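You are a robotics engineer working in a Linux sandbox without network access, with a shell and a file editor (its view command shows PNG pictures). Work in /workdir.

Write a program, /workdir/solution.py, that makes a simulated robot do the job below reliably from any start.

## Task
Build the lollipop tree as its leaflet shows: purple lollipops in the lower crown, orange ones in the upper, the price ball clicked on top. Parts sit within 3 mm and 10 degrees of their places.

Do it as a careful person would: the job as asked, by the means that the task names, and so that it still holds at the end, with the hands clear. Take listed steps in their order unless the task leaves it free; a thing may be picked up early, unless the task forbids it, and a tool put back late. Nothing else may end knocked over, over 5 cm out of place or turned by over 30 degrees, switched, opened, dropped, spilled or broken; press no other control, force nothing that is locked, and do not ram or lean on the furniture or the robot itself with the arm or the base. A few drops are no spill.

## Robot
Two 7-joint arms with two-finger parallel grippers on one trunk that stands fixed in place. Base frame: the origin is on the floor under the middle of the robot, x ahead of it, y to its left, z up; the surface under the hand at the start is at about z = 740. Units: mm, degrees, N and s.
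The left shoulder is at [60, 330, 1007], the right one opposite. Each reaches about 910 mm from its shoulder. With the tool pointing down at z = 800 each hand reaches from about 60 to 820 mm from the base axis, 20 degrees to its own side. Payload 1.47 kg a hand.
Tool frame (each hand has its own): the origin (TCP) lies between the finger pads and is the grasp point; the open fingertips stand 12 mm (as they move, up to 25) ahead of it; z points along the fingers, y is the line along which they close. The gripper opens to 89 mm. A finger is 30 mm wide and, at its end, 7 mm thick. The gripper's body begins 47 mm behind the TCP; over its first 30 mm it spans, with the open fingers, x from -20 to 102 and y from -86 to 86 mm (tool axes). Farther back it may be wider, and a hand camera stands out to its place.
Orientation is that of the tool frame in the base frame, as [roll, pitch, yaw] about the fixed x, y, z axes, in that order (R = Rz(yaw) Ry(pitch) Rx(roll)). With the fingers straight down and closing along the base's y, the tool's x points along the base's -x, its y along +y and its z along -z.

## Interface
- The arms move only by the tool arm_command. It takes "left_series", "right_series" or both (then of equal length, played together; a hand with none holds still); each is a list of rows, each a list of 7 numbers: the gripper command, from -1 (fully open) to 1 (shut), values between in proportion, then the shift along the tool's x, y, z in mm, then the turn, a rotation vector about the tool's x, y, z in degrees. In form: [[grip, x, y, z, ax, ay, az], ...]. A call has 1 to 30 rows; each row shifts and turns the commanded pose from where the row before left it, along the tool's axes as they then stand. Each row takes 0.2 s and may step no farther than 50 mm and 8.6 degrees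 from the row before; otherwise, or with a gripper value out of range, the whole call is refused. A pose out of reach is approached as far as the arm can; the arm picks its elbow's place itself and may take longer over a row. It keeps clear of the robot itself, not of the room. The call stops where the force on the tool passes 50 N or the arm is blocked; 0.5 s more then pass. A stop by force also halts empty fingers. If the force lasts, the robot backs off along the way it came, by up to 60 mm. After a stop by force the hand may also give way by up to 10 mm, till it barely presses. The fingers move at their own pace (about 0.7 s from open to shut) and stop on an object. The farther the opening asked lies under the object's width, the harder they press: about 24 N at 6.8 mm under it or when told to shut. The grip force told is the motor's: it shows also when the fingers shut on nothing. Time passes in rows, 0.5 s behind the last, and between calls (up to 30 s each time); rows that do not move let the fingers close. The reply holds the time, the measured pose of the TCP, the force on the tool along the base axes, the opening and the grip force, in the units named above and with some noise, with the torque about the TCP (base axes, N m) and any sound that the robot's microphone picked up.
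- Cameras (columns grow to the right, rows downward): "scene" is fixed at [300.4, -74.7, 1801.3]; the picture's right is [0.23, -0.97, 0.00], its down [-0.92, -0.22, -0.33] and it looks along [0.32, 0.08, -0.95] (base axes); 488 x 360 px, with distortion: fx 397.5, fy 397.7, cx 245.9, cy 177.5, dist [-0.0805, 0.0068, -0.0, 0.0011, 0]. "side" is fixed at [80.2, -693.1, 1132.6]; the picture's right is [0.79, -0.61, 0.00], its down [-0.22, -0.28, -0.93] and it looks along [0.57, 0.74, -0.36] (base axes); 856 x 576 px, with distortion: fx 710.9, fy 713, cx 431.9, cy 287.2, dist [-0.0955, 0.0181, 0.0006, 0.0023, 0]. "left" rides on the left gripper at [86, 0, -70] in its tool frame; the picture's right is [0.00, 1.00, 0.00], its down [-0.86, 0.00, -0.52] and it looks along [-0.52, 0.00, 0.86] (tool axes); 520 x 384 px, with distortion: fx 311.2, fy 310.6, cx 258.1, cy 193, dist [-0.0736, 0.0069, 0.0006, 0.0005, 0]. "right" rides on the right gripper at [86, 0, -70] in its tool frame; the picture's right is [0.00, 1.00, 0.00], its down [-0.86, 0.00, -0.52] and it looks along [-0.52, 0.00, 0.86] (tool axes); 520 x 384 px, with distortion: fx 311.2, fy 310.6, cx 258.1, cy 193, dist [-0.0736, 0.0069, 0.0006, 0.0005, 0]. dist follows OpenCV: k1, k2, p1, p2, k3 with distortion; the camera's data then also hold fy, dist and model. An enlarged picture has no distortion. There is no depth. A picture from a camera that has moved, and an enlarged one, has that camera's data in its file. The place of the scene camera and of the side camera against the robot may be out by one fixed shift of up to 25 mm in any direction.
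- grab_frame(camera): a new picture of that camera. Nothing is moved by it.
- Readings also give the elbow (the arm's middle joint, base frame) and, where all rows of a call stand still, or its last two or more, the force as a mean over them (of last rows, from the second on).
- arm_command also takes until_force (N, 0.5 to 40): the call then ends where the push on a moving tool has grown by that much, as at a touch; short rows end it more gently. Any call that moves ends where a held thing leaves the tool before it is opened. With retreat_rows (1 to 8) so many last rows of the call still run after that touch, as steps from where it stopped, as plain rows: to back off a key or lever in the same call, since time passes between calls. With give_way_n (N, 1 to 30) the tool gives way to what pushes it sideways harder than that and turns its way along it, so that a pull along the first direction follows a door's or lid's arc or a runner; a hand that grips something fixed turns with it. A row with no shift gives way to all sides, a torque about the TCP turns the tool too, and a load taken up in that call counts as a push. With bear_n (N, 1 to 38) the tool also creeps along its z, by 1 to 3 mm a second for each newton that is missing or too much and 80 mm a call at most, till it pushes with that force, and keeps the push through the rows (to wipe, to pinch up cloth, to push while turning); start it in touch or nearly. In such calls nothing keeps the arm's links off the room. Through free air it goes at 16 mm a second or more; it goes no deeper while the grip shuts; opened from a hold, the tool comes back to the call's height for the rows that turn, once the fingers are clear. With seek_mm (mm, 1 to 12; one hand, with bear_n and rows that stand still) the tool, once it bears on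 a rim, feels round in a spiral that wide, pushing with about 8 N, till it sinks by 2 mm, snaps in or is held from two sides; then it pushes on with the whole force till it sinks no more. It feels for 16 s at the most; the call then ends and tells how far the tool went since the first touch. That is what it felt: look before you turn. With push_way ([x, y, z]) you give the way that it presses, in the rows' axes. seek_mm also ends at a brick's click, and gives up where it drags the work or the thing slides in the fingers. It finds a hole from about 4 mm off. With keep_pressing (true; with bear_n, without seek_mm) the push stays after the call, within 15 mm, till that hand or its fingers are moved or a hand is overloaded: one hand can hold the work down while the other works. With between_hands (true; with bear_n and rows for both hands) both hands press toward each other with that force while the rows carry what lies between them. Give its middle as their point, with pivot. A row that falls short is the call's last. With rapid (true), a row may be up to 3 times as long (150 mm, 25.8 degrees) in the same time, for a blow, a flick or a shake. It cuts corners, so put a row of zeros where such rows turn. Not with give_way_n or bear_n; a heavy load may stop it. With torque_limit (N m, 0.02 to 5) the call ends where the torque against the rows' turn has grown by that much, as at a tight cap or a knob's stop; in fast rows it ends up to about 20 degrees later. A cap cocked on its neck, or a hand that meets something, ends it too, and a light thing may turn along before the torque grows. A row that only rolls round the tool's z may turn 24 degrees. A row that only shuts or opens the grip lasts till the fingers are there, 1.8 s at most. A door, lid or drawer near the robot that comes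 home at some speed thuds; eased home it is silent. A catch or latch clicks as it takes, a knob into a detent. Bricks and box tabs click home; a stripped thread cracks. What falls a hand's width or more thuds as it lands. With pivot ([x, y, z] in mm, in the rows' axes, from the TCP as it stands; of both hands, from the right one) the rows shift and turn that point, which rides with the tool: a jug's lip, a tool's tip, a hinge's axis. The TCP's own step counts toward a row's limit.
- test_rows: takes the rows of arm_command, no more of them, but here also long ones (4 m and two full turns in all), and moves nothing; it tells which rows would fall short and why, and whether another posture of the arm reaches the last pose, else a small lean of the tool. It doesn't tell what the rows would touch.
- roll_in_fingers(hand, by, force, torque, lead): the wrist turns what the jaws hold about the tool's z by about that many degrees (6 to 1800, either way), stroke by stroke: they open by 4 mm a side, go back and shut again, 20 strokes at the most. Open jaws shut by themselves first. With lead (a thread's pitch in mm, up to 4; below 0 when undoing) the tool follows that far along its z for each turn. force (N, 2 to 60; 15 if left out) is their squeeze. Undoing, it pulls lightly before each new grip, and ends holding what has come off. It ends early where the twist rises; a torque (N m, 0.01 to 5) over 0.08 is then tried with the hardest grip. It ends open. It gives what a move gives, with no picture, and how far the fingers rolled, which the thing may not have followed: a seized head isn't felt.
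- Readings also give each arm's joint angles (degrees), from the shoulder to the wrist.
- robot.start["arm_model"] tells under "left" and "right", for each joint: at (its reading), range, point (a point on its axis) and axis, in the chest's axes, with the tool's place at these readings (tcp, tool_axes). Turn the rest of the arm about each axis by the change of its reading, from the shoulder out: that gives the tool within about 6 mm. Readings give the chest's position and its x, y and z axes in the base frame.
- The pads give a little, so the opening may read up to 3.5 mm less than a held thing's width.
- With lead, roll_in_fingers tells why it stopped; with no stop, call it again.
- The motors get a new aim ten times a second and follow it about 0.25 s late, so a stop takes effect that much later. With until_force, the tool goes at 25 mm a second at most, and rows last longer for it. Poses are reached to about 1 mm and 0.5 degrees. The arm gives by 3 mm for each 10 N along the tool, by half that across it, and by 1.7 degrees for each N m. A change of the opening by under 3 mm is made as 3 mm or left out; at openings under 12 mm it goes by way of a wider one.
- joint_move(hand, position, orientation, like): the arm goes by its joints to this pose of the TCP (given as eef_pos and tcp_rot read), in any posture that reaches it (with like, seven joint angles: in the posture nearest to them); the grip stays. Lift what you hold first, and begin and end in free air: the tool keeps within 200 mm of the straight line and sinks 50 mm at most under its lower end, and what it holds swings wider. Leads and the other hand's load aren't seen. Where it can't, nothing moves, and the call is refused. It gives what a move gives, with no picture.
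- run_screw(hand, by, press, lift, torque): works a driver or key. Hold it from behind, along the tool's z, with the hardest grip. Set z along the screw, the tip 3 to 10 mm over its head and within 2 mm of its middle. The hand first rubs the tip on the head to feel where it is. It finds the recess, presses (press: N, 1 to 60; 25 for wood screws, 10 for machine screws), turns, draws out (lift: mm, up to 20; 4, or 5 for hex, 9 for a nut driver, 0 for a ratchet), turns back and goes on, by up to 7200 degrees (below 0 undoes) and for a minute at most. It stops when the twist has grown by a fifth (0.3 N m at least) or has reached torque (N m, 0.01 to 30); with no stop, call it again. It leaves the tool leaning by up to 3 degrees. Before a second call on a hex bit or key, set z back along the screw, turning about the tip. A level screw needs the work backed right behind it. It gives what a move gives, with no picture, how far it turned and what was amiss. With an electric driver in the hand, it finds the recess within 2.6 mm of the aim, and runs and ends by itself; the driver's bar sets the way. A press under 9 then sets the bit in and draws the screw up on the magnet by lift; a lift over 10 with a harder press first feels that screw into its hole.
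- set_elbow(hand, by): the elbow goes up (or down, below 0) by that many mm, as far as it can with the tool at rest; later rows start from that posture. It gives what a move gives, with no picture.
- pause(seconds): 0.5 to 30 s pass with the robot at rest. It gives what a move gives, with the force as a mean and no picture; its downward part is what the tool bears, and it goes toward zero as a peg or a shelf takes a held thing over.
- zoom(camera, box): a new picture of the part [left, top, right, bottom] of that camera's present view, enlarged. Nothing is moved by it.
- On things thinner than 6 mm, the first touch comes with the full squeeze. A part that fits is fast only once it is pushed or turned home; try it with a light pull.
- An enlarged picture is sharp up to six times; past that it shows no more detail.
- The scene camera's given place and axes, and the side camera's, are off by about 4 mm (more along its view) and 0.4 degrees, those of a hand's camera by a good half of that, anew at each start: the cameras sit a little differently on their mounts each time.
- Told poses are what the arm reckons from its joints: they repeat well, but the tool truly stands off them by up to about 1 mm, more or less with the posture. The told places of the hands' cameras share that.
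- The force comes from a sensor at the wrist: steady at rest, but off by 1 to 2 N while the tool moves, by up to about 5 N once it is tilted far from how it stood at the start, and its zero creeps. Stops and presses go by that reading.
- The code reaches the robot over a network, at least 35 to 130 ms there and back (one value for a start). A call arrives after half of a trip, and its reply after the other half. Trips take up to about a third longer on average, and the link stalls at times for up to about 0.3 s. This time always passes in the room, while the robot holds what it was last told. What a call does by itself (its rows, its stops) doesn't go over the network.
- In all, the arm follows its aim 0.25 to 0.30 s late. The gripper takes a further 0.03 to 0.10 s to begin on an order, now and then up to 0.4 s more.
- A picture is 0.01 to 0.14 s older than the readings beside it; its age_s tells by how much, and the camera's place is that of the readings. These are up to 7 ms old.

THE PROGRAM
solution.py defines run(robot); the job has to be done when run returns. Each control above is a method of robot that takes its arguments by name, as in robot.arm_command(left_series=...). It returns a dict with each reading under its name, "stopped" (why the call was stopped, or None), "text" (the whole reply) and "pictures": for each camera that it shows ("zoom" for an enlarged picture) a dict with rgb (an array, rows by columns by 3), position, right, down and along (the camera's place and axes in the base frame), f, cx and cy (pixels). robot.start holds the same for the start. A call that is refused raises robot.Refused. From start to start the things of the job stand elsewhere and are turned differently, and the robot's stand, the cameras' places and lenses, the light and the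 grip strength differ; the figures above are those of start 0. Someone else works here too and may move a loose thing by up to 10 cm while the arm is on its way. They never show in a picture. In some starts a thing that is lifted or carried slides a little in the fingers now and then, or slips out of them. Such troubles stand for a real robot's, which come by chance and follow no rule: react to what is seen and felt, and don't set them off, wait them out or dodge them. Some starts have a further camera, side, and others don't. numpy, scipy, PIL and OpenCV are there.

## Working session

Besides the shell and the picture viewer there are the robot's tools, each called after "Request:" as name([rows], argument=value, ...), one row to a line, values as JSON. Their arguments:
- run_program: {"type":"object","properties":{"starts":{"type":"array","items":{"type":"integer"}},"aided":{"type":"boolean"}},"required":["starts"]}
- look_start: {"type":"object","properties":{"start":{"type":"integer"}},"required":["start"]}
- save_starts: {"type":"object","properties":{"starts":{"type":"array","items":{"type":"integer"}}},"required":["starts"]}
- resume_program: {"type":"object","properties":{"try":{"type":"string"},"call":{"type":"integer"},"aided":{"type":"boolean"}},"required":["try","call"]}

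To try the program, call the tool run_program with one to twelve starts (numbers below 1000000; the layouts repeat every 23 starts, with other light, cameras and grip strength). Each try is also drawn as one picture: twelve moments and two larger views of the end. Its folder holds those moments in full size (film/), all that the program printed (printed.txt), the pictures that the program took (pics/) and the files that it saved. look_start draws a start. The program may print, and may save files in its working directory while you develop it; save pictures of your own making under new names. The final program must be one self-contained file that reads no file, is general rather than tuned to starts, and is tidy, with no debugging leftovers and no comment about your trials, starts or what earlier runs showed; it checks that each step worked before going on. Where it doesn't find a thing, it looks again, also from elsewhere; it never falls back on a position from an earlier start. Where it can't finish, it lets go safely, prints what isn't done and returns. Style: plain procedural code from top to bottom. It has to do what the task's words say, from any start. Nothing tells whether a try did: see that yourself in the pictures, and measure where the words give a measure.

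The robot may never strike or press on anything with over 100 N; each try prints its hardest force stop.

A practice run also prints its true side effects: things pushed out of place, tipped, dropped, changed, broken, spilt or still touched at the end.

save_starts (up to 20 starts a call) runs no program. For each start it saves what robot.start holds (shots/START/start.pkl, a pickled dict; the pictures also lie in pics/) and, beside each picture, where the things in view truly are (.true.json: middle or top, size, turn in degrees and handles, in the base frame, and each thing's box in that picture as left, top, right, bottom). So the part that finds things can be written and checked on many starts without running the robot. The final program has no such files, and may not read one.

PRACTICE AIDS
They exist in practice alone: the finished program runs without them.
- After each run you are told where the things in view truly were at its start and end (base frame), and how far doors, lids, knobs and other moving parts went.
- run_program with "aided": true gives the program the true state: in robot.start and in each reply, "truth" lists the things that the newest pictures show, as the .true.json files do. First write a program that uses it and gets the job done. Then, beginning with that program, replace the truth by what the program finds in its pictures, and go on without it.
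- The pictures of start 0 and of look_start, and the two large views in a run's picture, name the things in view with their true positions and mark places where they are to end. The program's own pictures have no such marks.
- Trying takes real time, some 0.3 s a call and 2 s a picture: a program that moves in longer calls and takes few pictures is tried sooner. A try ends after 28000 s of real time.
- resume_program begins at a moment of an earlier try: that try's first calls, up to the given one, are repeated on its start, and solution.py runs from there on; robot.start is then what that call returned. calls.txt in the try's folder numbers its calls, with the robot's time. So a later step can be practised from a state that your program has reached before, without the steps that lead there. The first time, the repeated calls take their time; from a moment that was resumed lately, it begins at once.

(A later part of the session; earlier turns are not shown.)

View /tmp/o.png

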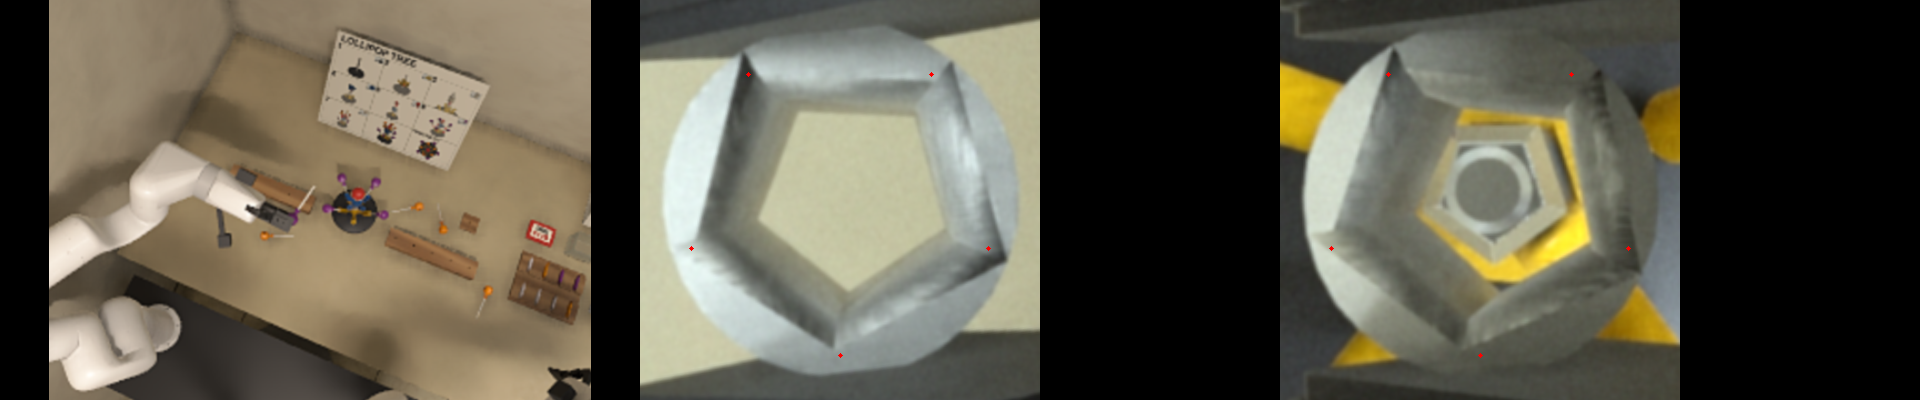

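```bash
cd /workdir && ls && wc -l src/*.py && cat build.sh && cat dev/hooks.py && cat src/00_header.py src/10_geometry.py
```

```text
build.sh
dev
mont.py
old
pics
runs
shots
solution.py
src
start0
sumr.sh
   43 src/00_header.py
   70 src/10_geometry.py
   68 src/20_kinematics.py
   86 src/30_solids.py
  151 src/35_shapes.py
  125 src/40_pictures.py
  266 src/50_finding.py
  277 src/60_motion.py
  153 src/65_looking.py
  229 src/70_planning.py
  304 src/80_steps.py
   38 src/90_run.py
 1810 total
#!/bin/bash
# usage: build.sh [extra files appended]
cd /workdir; cat src/*.py "$@" > solution.py; cat src/*.py > dev/S.py


import pickle, time, os, builtins
_D = {"n": 0, "clock": 0, "truth": [], "calls": 0}
def _fmt(a):
    if isinstance(a, np.ndarray) and a.ndim: return "[" + " ".join("%.1f" % v for v in a.ravel()) + "]"
    return "%.2f" % a if isinstance(a, (float, np.floating, np.ndarray)) else str(a)
def print(*a):
    builtins.print("%d" % _D["clock"], *a); trace("!!", *a)
def trace(*a, view=None, show=(), dump=None, **more):
    tag = ""
    os.makedirs("dbg", exist_ok=True)
    if view is not None:
        _D["n"] += 1; tag = " #%d" % _D["n"]
        vs = [dict({k: v[k] for k in ("told", "camera", "lens", "distortion", "fingers")}, colour=v["arm"]["table colour"], hand=v["arm"]["name"])
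              for v in (view if isinstance(view, list) else [view])]
        pickle.dump(dict(label=a[0], views=vs, show=show, truth=_D["truth"], **more), open("dbg/%d.pkl" % _D["n"], "wb"))
    if dump is not None:
        pickle.dump(dict(dump, robot=None, holds={}), open("dbg/cell%d.pkl" % _D["calls"], "wb"))
    open("trace.txt", "a").write("%d/%d " % (_D["clock"], _D["calls"]) + " ".join(map(_fmt, a)) + tag + "\n")
def describe(plan):
    t = plan['path'][-1]; h = inv(t) @ plan['part']['pose']
    return (f"{plan['arm']['name'][0]} {plan['onward'].__name__[5:].upper() + ' ' if plan['onward'] is not plan_seating else ''}c{plan['cost']:.1f} at {plan['part']['pose'][:2,3].astype(int)} w{plan['width']:.0f}/{plan['opening']:.0f} "
            f"a{np.degrees(np.arctan2(-h[0,2],-h[2,2])):.0f} sk{np.degrees(np.arcsin(h[1,2])):.0f} o{h[[0,2],3].round()} roll{np.degrees(np.arcsin(t[2,1])):.0f}")
def trace_truth(cell, part, seat):
    if "truth" not in cell["robot"].start: return
    T = [t for h in ("left", "right") for t in cell["robot"].grab_frame(camera=h)["truth"]]
    z = -35.4 if part["kind"] in CROWN_OF else -6.1 if part["kind"] == "price ball" else SHAPES[part["kind"]]["middle"][2]
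    m = spot(seat, 0, 0, z)
    T = [t for t in T if part["kind"].split()[-1] in t["name"]]
    if T:
        t = min(T, key=lambda t: length(np.array(t["centre"]) - m))
        trace(" TRUTH", np.array(t["centre"]), t.get("tilt"), "off", (np.array(t["centre"]) - m) @ seat[:3, :3])
def trace_end(cell):
    trace("END", dump=cell)
    for arm in cell["arms"].values():
        if cell["stand"]:
            v = look(cell, arm, place(cell["stand"]["pose"], turned([(70, 0), (95, 110), (60, 215)], 6)))
            cv2.imwrite("end_%s.jpg" % arm["name"], np.clip(v["image"][..., ::-1] * 150, 0, 255).astype(np.uint8))
class dev_wrap:
    def __init__(s, r): s.r = r; s.start = r.start; s.Refused = r.Refused
    def __getattr__(s, name):
        def call(**k):
            rep = getattr(s.r, name)(**k); _D["calls"] += 1
            _D["clock"] = rep.get("clock", _D["clock"]); _D["truth"] = rep.get("truth", _D["truth"])
            if rep.get("heard") or (rep.get("stopped") and "changed by as much" not in rep["stopped"]): trace("  <", name, (rep.get("stopped") or "")[:150], rep.get("heard") or "")
            return rep
        return call
"""Builds the lollipop tree: wide crown, spacer, narrow crown, price ball, purple and orange lollipops.

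The hand cameras find the room and the parts, whose outlines are fitted to the pictures. Each part
is gripped so that the same hold also reaches its seat; where no such hold exists, it is first laid
down somewhere handier. It is measured again in the fingers, put in by feel and checked by sight.
Units are mm, degrees and N; poses are 4 x 4 matrices in the base frame.
"""
import cv2
import numpy as np
from numpy.linalg import inv
from scipy import ndimage
from scipy.spatial.transform import Rotation

UP = np.array([0.0, 0.0, 1.0])
TABLE = 740.0
MAP_STEP = 3.0
MAP_X, MAP_Y = np.arange(150, 1150, MAP_STEP), np.arange(-850, 850, MAP_STEP)
FULL_OPENING = 89.0
CAMERA_PLACE, CAMERA_PITCH = [85.5, 0.0, -70.5], 31.1

LEAFLET_LEAN, LEAFLET_LENGTH = 28.0, 315.0
BASE_TOP, POST_FOOT, POST_SHOULDER, POST_TOP = 10.0, 20.0, 135.0, 154.0
HUB_HEIGHT, SPACER_HEIGHT = 42.0, 30.0
HEAD_RADIUS, STICK_LENGTH, TUBE_DEPTH = 12.5, 82.8, 25.7
BALL_RADIUS, NECK_LENGTH = 17.85, 30.15
# The first tube's azimuth from a corner of the bore, its mouth's radius and height, and its lean.
TUBES = {"wide crown": (36.0, 45.1, 28.25, 35.0), "narrow crown": (0.0, 30.0, 31.4, 20.0)}
# Where the origin of each part sits on the post, over the stand's foot.
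SEAT_HEIGHT = {"wide crown": POST_FOOT, "spacer": POST_FOOT + HUB_HEIGHT,
               "narrow crown": POST_FOOT + HUB_HEIGHT + SPACER_HEIGHT, "price ball": 172.0}
CROWN_OF = {"purple lollipop": "wide crown", "orange lollipop": "narrow crown"}
ROUND = list(CROWN_OF) + ["price ball"]
STEPS = list(SEAT_HEIGHT) + ["purple lollipop"] * 5 + ["orange lollipop"] * 5
# The gap at which a part is lined up with its seat, and how much wider than it the fingers let go.
ENTRY_GAP, RELEASE_GAP = 6.0, 12.0
# How far a part on the tree, or in the fingers, may be off its known pose: three shifts and three turns.
SEATED_SPREAD, HELD_SPREAD = [2, 2, 0.7, 0.3, 0.3, 3], [2, 0.7, 2, 1.5, 1.5, 1.5]
WORST_COST = 22.0

# The table's colour under white light; then each tone's hue, hue width and range of saturation.
TABLE_COLOUR = np.array([1.0, 0.97, 0.8])
HUES = {"orange": (31, 10, 0.64, 2), "yellow": (47, 9, 0.56, 2), "red": (2, 13, 0.48, 2),
        "purple": (295, 32, 0.3, 2), "blue": (215, 25, 0.33, 2), "wood": (30, 10, 0.33, 0.64)}


# ---------------------------------------------------------------- geometry

def unit(v):
    v = np.asarray(v, float)
    return v / np.maximum(np.linalg.norm(v, axis=-1, keepdims=True), 1e-12)


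def length(v):
    return np.linalg.norm(v, axis=-1)


def wrap(angle, period=360.0):
    return (angle + period / 2) % period - period / 2


def shift(x, y, z):
    """Poses (4 x 4) that only translate; the arguments may be arrays."""
    p = np.stack(np.broadcast_arrays(x, y, z), -1)
    pose = np.tile(np.eye(4), p.shape[:-1] + (1, 1))
    pose[..., :3, 3] = p
    return pose


def turn(axis, degrees):
    """Poses that only turn, about "x", "y" or "z"; the angle may be an array."""
    angle = np.radians(degrees)
    i, j = {"x": (1, 2), "y": (2, 0), "z": (0, 1)}[axis]
    pose = np.tile(np.eye(4), np.shape(angle) + (1, 1))
    pose[..., i, i] = pose[..., j, j] = np.cos(angle)
    pose[..., j, i] = np.sin(angle)
    pose[..., i, j] = -np.sin(angle)
    return pose


def frame(origin, z, x=None):
    """The pose at origin with that z axis and an x axis as near to x as can be."""
    z = unit(z)
    if x is None:
        x = np.where(np.abs(z[..., 2:]) > 0.9, [1.0, 0.0, 0.0], UP)
    y = unit(np.cross(z, x))
    pose = np.tile(np.eye(4), y.shape[:-1] + (1, 1))
    pose[..., :3, 0], pose[..., :3, 1], pose[..., :3, 2], pose[..., :3, 3] = np.cross(y, z), y, z, origin
    return pose


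def small_move(six):
    """The pose for a shift (mm) and a rotation vector (degrees)."""
    pose = shift(*six[:3])
    pose[:3, :3] = Rotation.from_rotvec(six[3:], degrees=True).as_matrix()
    return pose


def place(pose, points):
    """Points (n x 3) given in a frame, or in each of many frames, in the parent's axes."""
    return np.asarray(points, float) @ np.swapaxes(pose[..., :3, :3], -1, -2) + pose[..., None, :3, 3]


def spot(pose, x, y, z):
    return pose[..., :3, :3] @ np.array([x, y, z], float) + pose[..., :3, 3]


def angle_between(a, b):
    return np.degrees(np.arccos(np.clip(np.sum(unit(a) * unit(b), -1), -1, 1)))


def grid(*ranges):
    """All combinations of the ranges' values, as one flat array for each range."""
    return [g.ravel() for g in np.meshgrid(*[np.asarray(r, float) for r in ranges], indexing="ij")]
```

```bash
cd /workdir && cat src/20_kinematics.py src/30_solids.py src/35_shapes.py
```

```text
# ---------------------------------------------------------------- kinematics

def arm_links(start, hand):
    """An arm's link vectors at zero joint angles, where its axes lie along z and y in turn."""
    model = start["arm_model"][hand]
    carried, points, signs = np.eye(4), [], []
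    for point, axis, angle in zip(model["point"], model["axis"], model["at"]):
        points.append(spot(carried, *point))
        signs.append(np.sign(np.sum(carried[:3, :3] @ axis)))
        back = small_move(np.r_[0, 0, 0, -angle * unit(axis)])
        carried = carried @ shift(*point) @ back @ inv(shift(*point))
    flat = np.array([1.0, 0.0, 1.0])
    return {"shoulder": points[0] + start["chest position"],
            "upper": (points[3] - points[0]) * flat,
            "fore": (points[5] - points[3]) * flat,
            "hand": (spot(carried, *model["tcp"]) - points[5]) * flat,
            "signs": np.array(signs), "range": np.array(model["range"], float)}


def link_poses(arm, joints):
    """The frames of the elbow (before and after its joint), the wrist and the tool."""
    a = np.moveaxis(np.asarray(joints) * arm["signs"], -1, 0)
    upper = shift(*arm["shoulder"]) @ turn("z", a[0]) @ turn("y", a[1]) @ turn("z", a[2]) @ shift(*arm["upper"])
    fore = upper @ turn("y", a[3])
    wrist = fore @ shift(*arm["fore"]) @ turn("z", a[4]) @ turn("y", a[5])
    return upper, fore, wrist, wrist @ shift(*arm["hand"]) @ turn("z", a[6] + 180)


def postures(arm, tools):
    """Joint angles that reach the tool poses: (which pose, angles, awkwardness) for each found.

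    The last joint is sampled; the other six follow in closed form.
    """
    def slope(x, z):
        return np.degrees(np.arctan2(x, z))

    upper, fore, hand = arm["upper"], arm["fore"], arm["hand"]
    which, a7 = grid(range(len(tools)), np.arange(-168, 169, 3))
    which = which.astype(int)
    sx, sy, sz = spot(inv(tools), *arm["shoulder"])[which].T
    c7, s7 = np.cos(np.radians(a7)), np.sin(np.radians(a7))
    reach = np.stack([c7 * sx - s7 * sy, s7 * sx + c7 * sy, -sz], -1) - hand
    stretch = (length(reach) ** 2 - upper @ upper - fore @ fore) / (2 * length(upper) * length(fore))
    a4 = slope(*upper[::2]) - slope(*fore[::2]) + np.degrees(np.arccos(np.clip(stretch, -1, 1)))
    bend = np.radians(slope(*upper[::2]) - a4)
    vx, vz = fore[0] + length(upper) * np.sin(bend), fore[2] + length(upper) * np.cos(bend)
    good = (stretch < 0.96) & (stretch > -0.85) & (np.abs(reach[:, 1]) < 0.97 * np.abs(vx))
    which, a7, a4, vx, vz, reach = (np.concatenate([v[good]] * 2) for v in (which, a7, a4, vx, vz, reach))
    a5 = np.degrees(np.arcsin(-reach[:, 1] / vx))
    a5[good.sum():] = wrap(180 - a5[good.sum():])
    a6 = wrap(slope(vx * np.cos(np.radians(a5)), vz) - slope(reach[:, 0], reach[:, 2]))
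    good = (np.abs(a5) < 135) & (a6 > 8) & (a6 < 160)
    which, a4, a5, a6, a7 = (v[good] for v in (which, a4, a5, a6, a7))
    wrist = tools[which] @ turn("z", -a7 - 180) @ shift(*-hand)
    elbow = wrist @ turn("y", -a6) @ turn("z", -a5) @ shift(*-fore) @ turn("y", -a4)
    a1, a3 = slope(elbow[:, 1, 2], elbow[:, 0, 2]), slope(elbow[:, 2, 1], -elbow[:, 2, 0])
    a2 = np.degrees(np.arccos(np.clip(elbow[:, 2, 2], -1, 1)))
    flip = np.abs(a1) + np.abs(a3) > 180
    a1, a2, a3 = wrap(a1 + 180 * flip), np.where(flip, -a2, a2), wrap(a3 + 180 * flip)
    joints = np.stack([a1, a2, a3, a4, a5, a6, a7], -1) * arm["signs"]
    spare = np.minimum(joints - arm["range"][:, 0], arm["range"][:, 1] - joints).min(-1, initial=180)
    swivel = angle_between(elbow[:, :3, 1], np.cross(UP, wrist[:, :3, 3] - arm["shoulder"]))
    awkward = ((swivel / 45) ** 2 + (a5 / 110) ** 2 + (np.maximum(22 - spare, 0) / 14) ** 2
               + (np.maximum(62 - a4, 0) / 18) ** 2 + (np.maximum(a6 - 130, 0) / 20) ** 2)
    good = (spare > 6) & (swivel < 85)
    return which[good], joints[good], awkward[good]


# ---------------------------------------------------------------- solids
# A solid is (pose, half sizes, rounding, is it round): a rounded box or a cylinder about z.

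def box(pose, half, rounding=0.0):
    return pose, np.asarray(half, float) - rounding, rounding, False


def sphere(centre, radius):
    return box(shift(*centre), [radius] * 3, radius)


def rod(a, b, radius):
    a, b = np.asarray(a, float), np.asarray(b, float)
    return frame((a + b) / 2, b - a), np.array([radius, radius, length(b - a) / 2]), 0.0, True


def bar(a, b, half_x, half_y):
    a, b = np.asarray(a, float), np.asarray(b, float)
    return box(frame((a + b) / 2, b - a, [1.0, 0, 0]), [half_x, half_y, length(b - a) / 2 + half_y])


def moved(pose, solids):
    return [(pose @ solid[0],) + solid[1:] for solid in solids]


def distance_to(solid, points):
    pose, half, rounding, is_round = solid
    local = np.abs((points - pose[:3, 3]) @ pose[:3, :3])
    if is_round:
        over = [np.hypot(local[..., 0], local[..., 1]) - half[0], local[..., 2] - half[2]]
    else:
        over = [local[..., k] - half[k] for k in range(3)]
    return np.sqrt(sum(np.maximum(o, 0) ** 2 for o in over)) + np.minimum(np.maximum.reduce(over), 0) - rounding


def gaps(solids, centres, radii, enough=45.0):
    """The gap between each sphere and the nearest solid, cut off at `enough`."""
    flat = centres.reshape(-1, 3)
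    radii = np.broadcast_to(radii, centres.shape[:-1]).ravel()
    gap = np.full(len(flat), enough)
    low = flat[:, 2] - radii - enough
    for solid in solids:
        middle, extent = solid[0][:3, 3], np.abs(solid[0][:3, :3]) @ solid[1] + solid[2]
        near = np.flatnonzero(low < middle[2] + extent[2])
        for k in (1, 0):
            near = near[np.abs(flat[near, k] - middle[k]) < extent[k] + enough + radii[near]]
        if len(near):
            gap[near] = np.minimum(gap[near], distance_to(solid, flat[near]) - radii[near])
    return gap.reshape(centres.shape[:-1])


def hidden(eye, points, solids, margin):
    """Which points have a solid, grown by margin, between them and the eye."""
    rays, far = unit(points - eye), length(points - eye)
    covered = np.zeros(len(points), bool)
    for solid in solids:
        size, middle = length(solid[1]) + solid[2] + abs(margin), solid[0][:3, 3] - eye
        along = rays @ middle
        near = np.flatnonzero(~covered & (middle @ middle - along ** 2 < size ** 2))
        if len(near):
            steps = np.clip(along[near, None] + np.linspace(-size, size, 17), 0, far[near, None])
            covered[near] = distance_to(solid, eye + steps[..., None] * rays[near, None]).min(1) < margin
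    return covered


def tip_reach(opening):
    """How far the fingertips stand ahead of the TCP: the fingers swing on 55 mm links."""
    return np.sqrt(55.0 ** 2 - (opening / 2 - 9.0) ** 2) - 30.0


def finger_joints(opening):
    """The linkage of the finger on the tool's +y side: knuckle, inner root, outer corner, outer root."""
    corner = [0, np.interp(opening, [0, 25, 89], [46, 57, 80]), np.interp(opening, [0, 25, 89], [-42, -46, -66])]
    return np.array([[0, opening / 2 + 11, tip_reach(opening) - 46], [0, 20, -76], corner, [0, 38, -85]])


def finger_solids(opening):
    tip, solids = tip_reach(opening), []
    for side in (1, -1):
        knuckle, inner, corner, outer = finger_joints(opening) * [1, side, 1]
        solids += [box(shift(0, side * (opening / 2 + 3.5), tip - 19.5), [16, 3.5, 19.5]),
                   box(shift(0, side * (opening / 2 + 9.5), tip - 25), [8, 3.5, 17]),
                   bar(knuckle, inner, 14.5, 7), bar(knuckle, corner, 10, 8), bar(corner, outer, 7, 8)]
    return solids + [box(shift(0, 0, -75), [27, 51, 28], 5)]


# ---------------------------------------------------------------- shapes of the things
# A thing's z axis points up when it is built in. Its shape holds: the tone, middle and radius of its
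# blob in a picture, outlines (convex bodies by their corners, with a tone), marks (points, the tone
# that they show and its weight), solids and rests (its poses on the table); for a part also spheres
# round it and grips (the frame at the top of a body that can be gripped, its width and its length).

def turned(profile, sides=36):
    """The corners of a body turned about z from (radius, height) pairs."""
    angles = np.arange(sides) * 2 * np.pi / sides
    return np.concatenate([np.c_[r * np.cos(angles), r * np.sin(angles), np.full(sides, z)] for r, z in profile])


def beads(a, b, radius, count):
    """A row of spheres (x, y, z, radius) from a to b."""
    return np.c_[np.linspace(a, b, count), np.full(count, radius)]


def tube_frames(kind):
    """The frames at a crown's five mouths, with z pointing out of the tube."""
    azimuth, radius, height, lean = TUBES[kind]
    return turn("z", azimuth + 72 * np.arange(5)) @ shift(radius, 0, height) @ turn("y", lean)


def rest_poses(corners, downs):
    """The poses in which a body lies on the table with each of these directions of its own down."""
    poses = inv(frame([0, 0, 0], -unit(downs)))
    return shift(0, 0, TABLE - place(poses, corners)[..., 2].min(-1)) @ poses


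def crown_shape(kind, tone):
    tubes = tube_frames(kind)
    bodies = [turned([(15, 0), (15, HUB_HEIGHT)])] + [place(t, turned([(6, 0), (6, -29.4)], 20)) for t in tubes]
    corners = np.concatenate(bodies)
    between = turn("z", TUBES[kind][0] + 36) @ turn("y", -np.arange(0, 181.0))
    downs = spot(between, 0, 0, -1)
    height = ((corners - [0, 0, 19]) @ downs.T).max(0)
    stable = np.flatnonzero(height == ndimage.minimum_filter1d(height, 25))
    spheres = np.concatenate([beads([0, 0, 9], [0, 0, 33], 16, 3)]
                             + [beads(spot(t, 0, 0, -26), spot(t, 0, 0, -3), 7, 4) for t in tubes])
    return {"tone": tone, "outlines": [(body, tone) for body in bodies], "middle": [0, 0, 21], "radius": 26,
            "solids": [rod([0, 0, 0], [0, 0, HUB_HEIGHT], 15)] + [rod(t[:3, 3], spot(t, 0, 0, -29.4), 6) for t in tubes],
            "rests": rest_poses(corners, downs[stable]), "spheres": spheres,
            "marks": [(np.concatenate([b[::3] * 0.85 + b.mean(0) * 0.15 for b in bodies]), tone, 1)],
            "grips": [(shift(0, 0, HUB_HEIGHT), 30.0, HUB_HEIGHT), (tubes[0], 12.0, 29.4)]}


def spacer_shape():
    body = turned([(12.5, 0), (12.5, SPACER_HEIGHT)])
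    corners = turned([(9.8, SPACER_HEIGHT)], 5)
    return {"tone": "contrast", "middle": [0, 0, 15], "radius": 14,
            "solids": [rod([0, 0, 0], [0, 0, SPACER_HEIGHT], 12.5)],
            "outlines": [(body, None), (turned([(10.9, SPACER_HEIGHT)], 5), None)],
            "rests": rest_poses(body, [[0, 0, -1], [1, 0, 0]]), "spheres": beads([0, 0, 8], [0, 0, 22], 14, 2),
            "marks": [(turned([(11.5, 29), (11.5, 15), (11.5, 2)], 12), "pale", 1),
                      (turned([(11.5, SPACER_HEIGHT)], 15), "light", 0.5),
                      (corners, "light", -0.2), (corners * [-1, 1, 1], "light", 0.2)],
            "grips": [(shift(0, 0, SPACER_HEIGHT), 25.0, SPACER_HEIGHT)]}


def ball_shape():
    latitudes = np.radians(np.linspace(-90, 90, 21))
    body = turned(BALL_RADIUS * np.c_[np.cos(latitudes), np.sin(latitudes)], 44)
    neck = turned([(9.55, -14), (9.55, -NECK_LENGTH)])
    return {"tone": "red", "middle": [0, 0, 0], "radius": 18,
            "marks": [(turned([(7, 16), (13, 12), (15.5, 8), (15.5, -8), (12, -13)], 12), "red", 1),
                      (turned([(17.3, 4), (17.3, -4)], 12), "pale", 0.4), (turned([(8, -21), (8, -28)], 8), "red", 0.5)],
            "outlines": [(body, None), (neck, "red"), (turned([(16.95, 6.2)]), None), (turned([(16.95, -6.2)]), None)],
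            "solids": [sphere([0, 0, 0], BALL_RADIUS), rod([0, 0, -10], [0, 0, -NECK_LENGTH], 9.55)],
            "rests": rest_poses(np.r_[body, neck], [[0, 0, -1], [1, 0, -0.07]]),
            "spheres": np.array([[0, 0, 0, BALL_RADIUS], [0, 0, -22, 11]]), "grips": [(np.eye(4), 35.0, 0)]}


def lollipop_shape(tone):
    latitudes = np.radians(np.linspace(0, 90, 9))
    cap = np.c_[HEAD_RADIUS * np.cos(latitudes), 3.6 + 8.6 * np.sin(latitudes)]
    head = turned(np.r_[cap, cap * [1, -1]], 40)
    stick = turned([(2, -21), (2, 0.5 - STICK_LENGTH), (1.4, -STICK_LENGTH)], 12)
    along = np.linspace(-29, 1.5 - STICK_LENGTH, 9)
    on, off = (np.transpose(grid([0], [-side, side], along)) for side in (1.0, 3.6))
    off = np.r_[off, np.transpose(grid([0], [0], -STICK_LENGTH - np.arange(1.5, 10, 3)))]
    return {"tone": tone, "middle": [0, 0, 0], "radius": HEAD_RADIUS, "outlines": [(head, tone), (stick, "pale")],
            "marks": [(0.85 * head[::23], tone, 1), (turned([(1.5, -15), (1.5, -21)], 4), tone, 0.5),
                      (on, "light", 0.7), (off, "light", -0.7), (on, "pale", 0.6), (off, "pale", -0.6)],
            "solids": [sphere([0, 0, 0], HEAD_RADIUS + 0.3), rod([0, 0, -10], [0, 0, -24.5], 4.5),
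                       rod([0, 0, -24], [0, 0, -STICK_LENGTH], 2)],
            "rests": rest_poses(np.r_[head, stick], [[1, 0, -0.13]]),
            "spheres": np.r_[[[0, 0, 0, 12.7]], beads([0, 0, -16], [0, 0, 2 - STICK_LENGTH], 2.5, 14)],
            "grips": [(np.eye(4), 2 * HEAD_RADIUS, 0), (shift(0, 0, -25), 4.0, 55)]}


def stand_shape():
    post = turned([(8.05, POST_FOOT), (8.05, POST_SHOULDER), (5.7, 141.7)], 5)
    pin = turned([(4, 141.7), (4, POST_TOP - 0.8), (3.2, POST_TOP)], 20)
    corners = turned([(7.3, POST_SHOULDER)], 5)
    return {"tone": "black", "middle": [0, 0, 8], "radius": 66, "rests": [shift(0, 0, TABLE)],
            "marks": [(turned([(63, 8)], 30), "black", 1), (turned([(70, 4)], 30), "black", -1),
                      (corners, "light", 0.1), (corners * [-1, 1, 1], "light", -0.1)],
            "outlines": [(turned([(66, 0), (66, 7.8)], 90), "grey"), (post, None), (pin, None)],
            "solids": [rod([0, 0, 0], [0, 0, 8], 66), rod([0, 0, 0], [0, 0, BASE_TOP], 63), rod([0, 0, 0], [0, 0, 16], 30),
                       rod([0, 0, 0], [0, 0, 70], 6.5), rod([0, 0, 70], [0, 0, POST_SHOULDER], 6.5),
                       rod([0, 0, POST_SHOULDER], [0, 0, POST_TOP], 4)]}


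def rack_shape():
    corners = np.transpose(grid([-130, 130], [-25, 25], [0, 32]))
    return {"middle": [0, 0, 16], "outlines": [(corners, "wood")], "solids": [box(shift(0, 0, 16), [130, 25, 16])]}


SHAPES = {"stand": stand_shape(), "rack": rack_shape(), "spacer": spacer_shape(), "price ball": ball_shape(),
          "wide crown": crown_shape("wide crown", "yellow"), "narrow crown": crown_shape("narrow crown", "blue"),
          "purple lollipop": lollipop_shape("purple"), "orange lollipop": lollipop_shape("orange")}

# Spheres round the hand (without its fingers), the upper arm, the forearm and the wrist.
HAND_SPHERES = np.concatenate([
    beads([0, -32, -71], [0, 32, -71], 28, 3), beads([0, -25, -100], [0, 25, -100], 34, 2),
    beads([0, -14, -135], [0, 14, -135], 40, 2), beads([-44, 0, -108], [-44, 0, -93], 22, 2),
    beads([42, 0, -117], [76, 0, -97], 10, 4), [[92, 0, -81, 20]]])
ARM_SPHERES = [np.array([[-40, 0, -140, 80], [0, 0, 0, 95]]),
               np.array([[-55, 0, 80, 88], [-78, 0, 170, 55], [-78, 0, 255, 78], [-78, 0, 342, 84]]),
               np.array([[-70, 0, -10, 52], [-76, 0, 35, 46], [-76, 0, 75, 44]])]


def finger_spheres(opening):
    tip, face = tip_reach(opening), opening / 2
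    knuckle, inner, corner, outer = finger_joints(opening)
    across = np.array([8.0, 0, 0])
    spheres = np.concatenate(
        [beads([-12, face + 3.5, z], [12, face + 3.5, z], 3.5, 5) for z in tip - np.array([3.5, 9, 15, 22, 29, 36])]
        + [beads([-14.5, face + y, tip - 0.5], [14.5, face + y, tip - 0.5], 0.5, 2) for y in (0.5, 6.5)]
        + [beads([x, face + 8.5, tip - 13], [x, face + 8.5, tip - 36], 4.7, 4) for x in (-3.5, 3.5)]
        + [beads(knuckle + x, (knuckle + inner) / 2 + x, 8.5, 3) for x in (across, -across)]
        + [beads(knuckle, corner, 10, 4)[1:], beads(corner, outer, 10, 4)[1:3]])
    return np.r_[spheres, spheres * [1, -1, 1, 1]]


def moved_spheres(pose, spheres):
    return np.c_[place(pose, spheres[:, :3]), spheres[:, 3]]


def solids_of(things):
    return [solid for thing in things for solid in moved(thing["pose"], SHAPES[thing["kind"]]["solids"])]


def corners_of(kind, pose):
    return place(pose, np.concatenate([corners for corners, _ in SHAPES[kind]["outlines"]]))


def middle_of(thing):
    return spot(thing["pose"], *SHAPES[thing["kind"]]["middle"])
```

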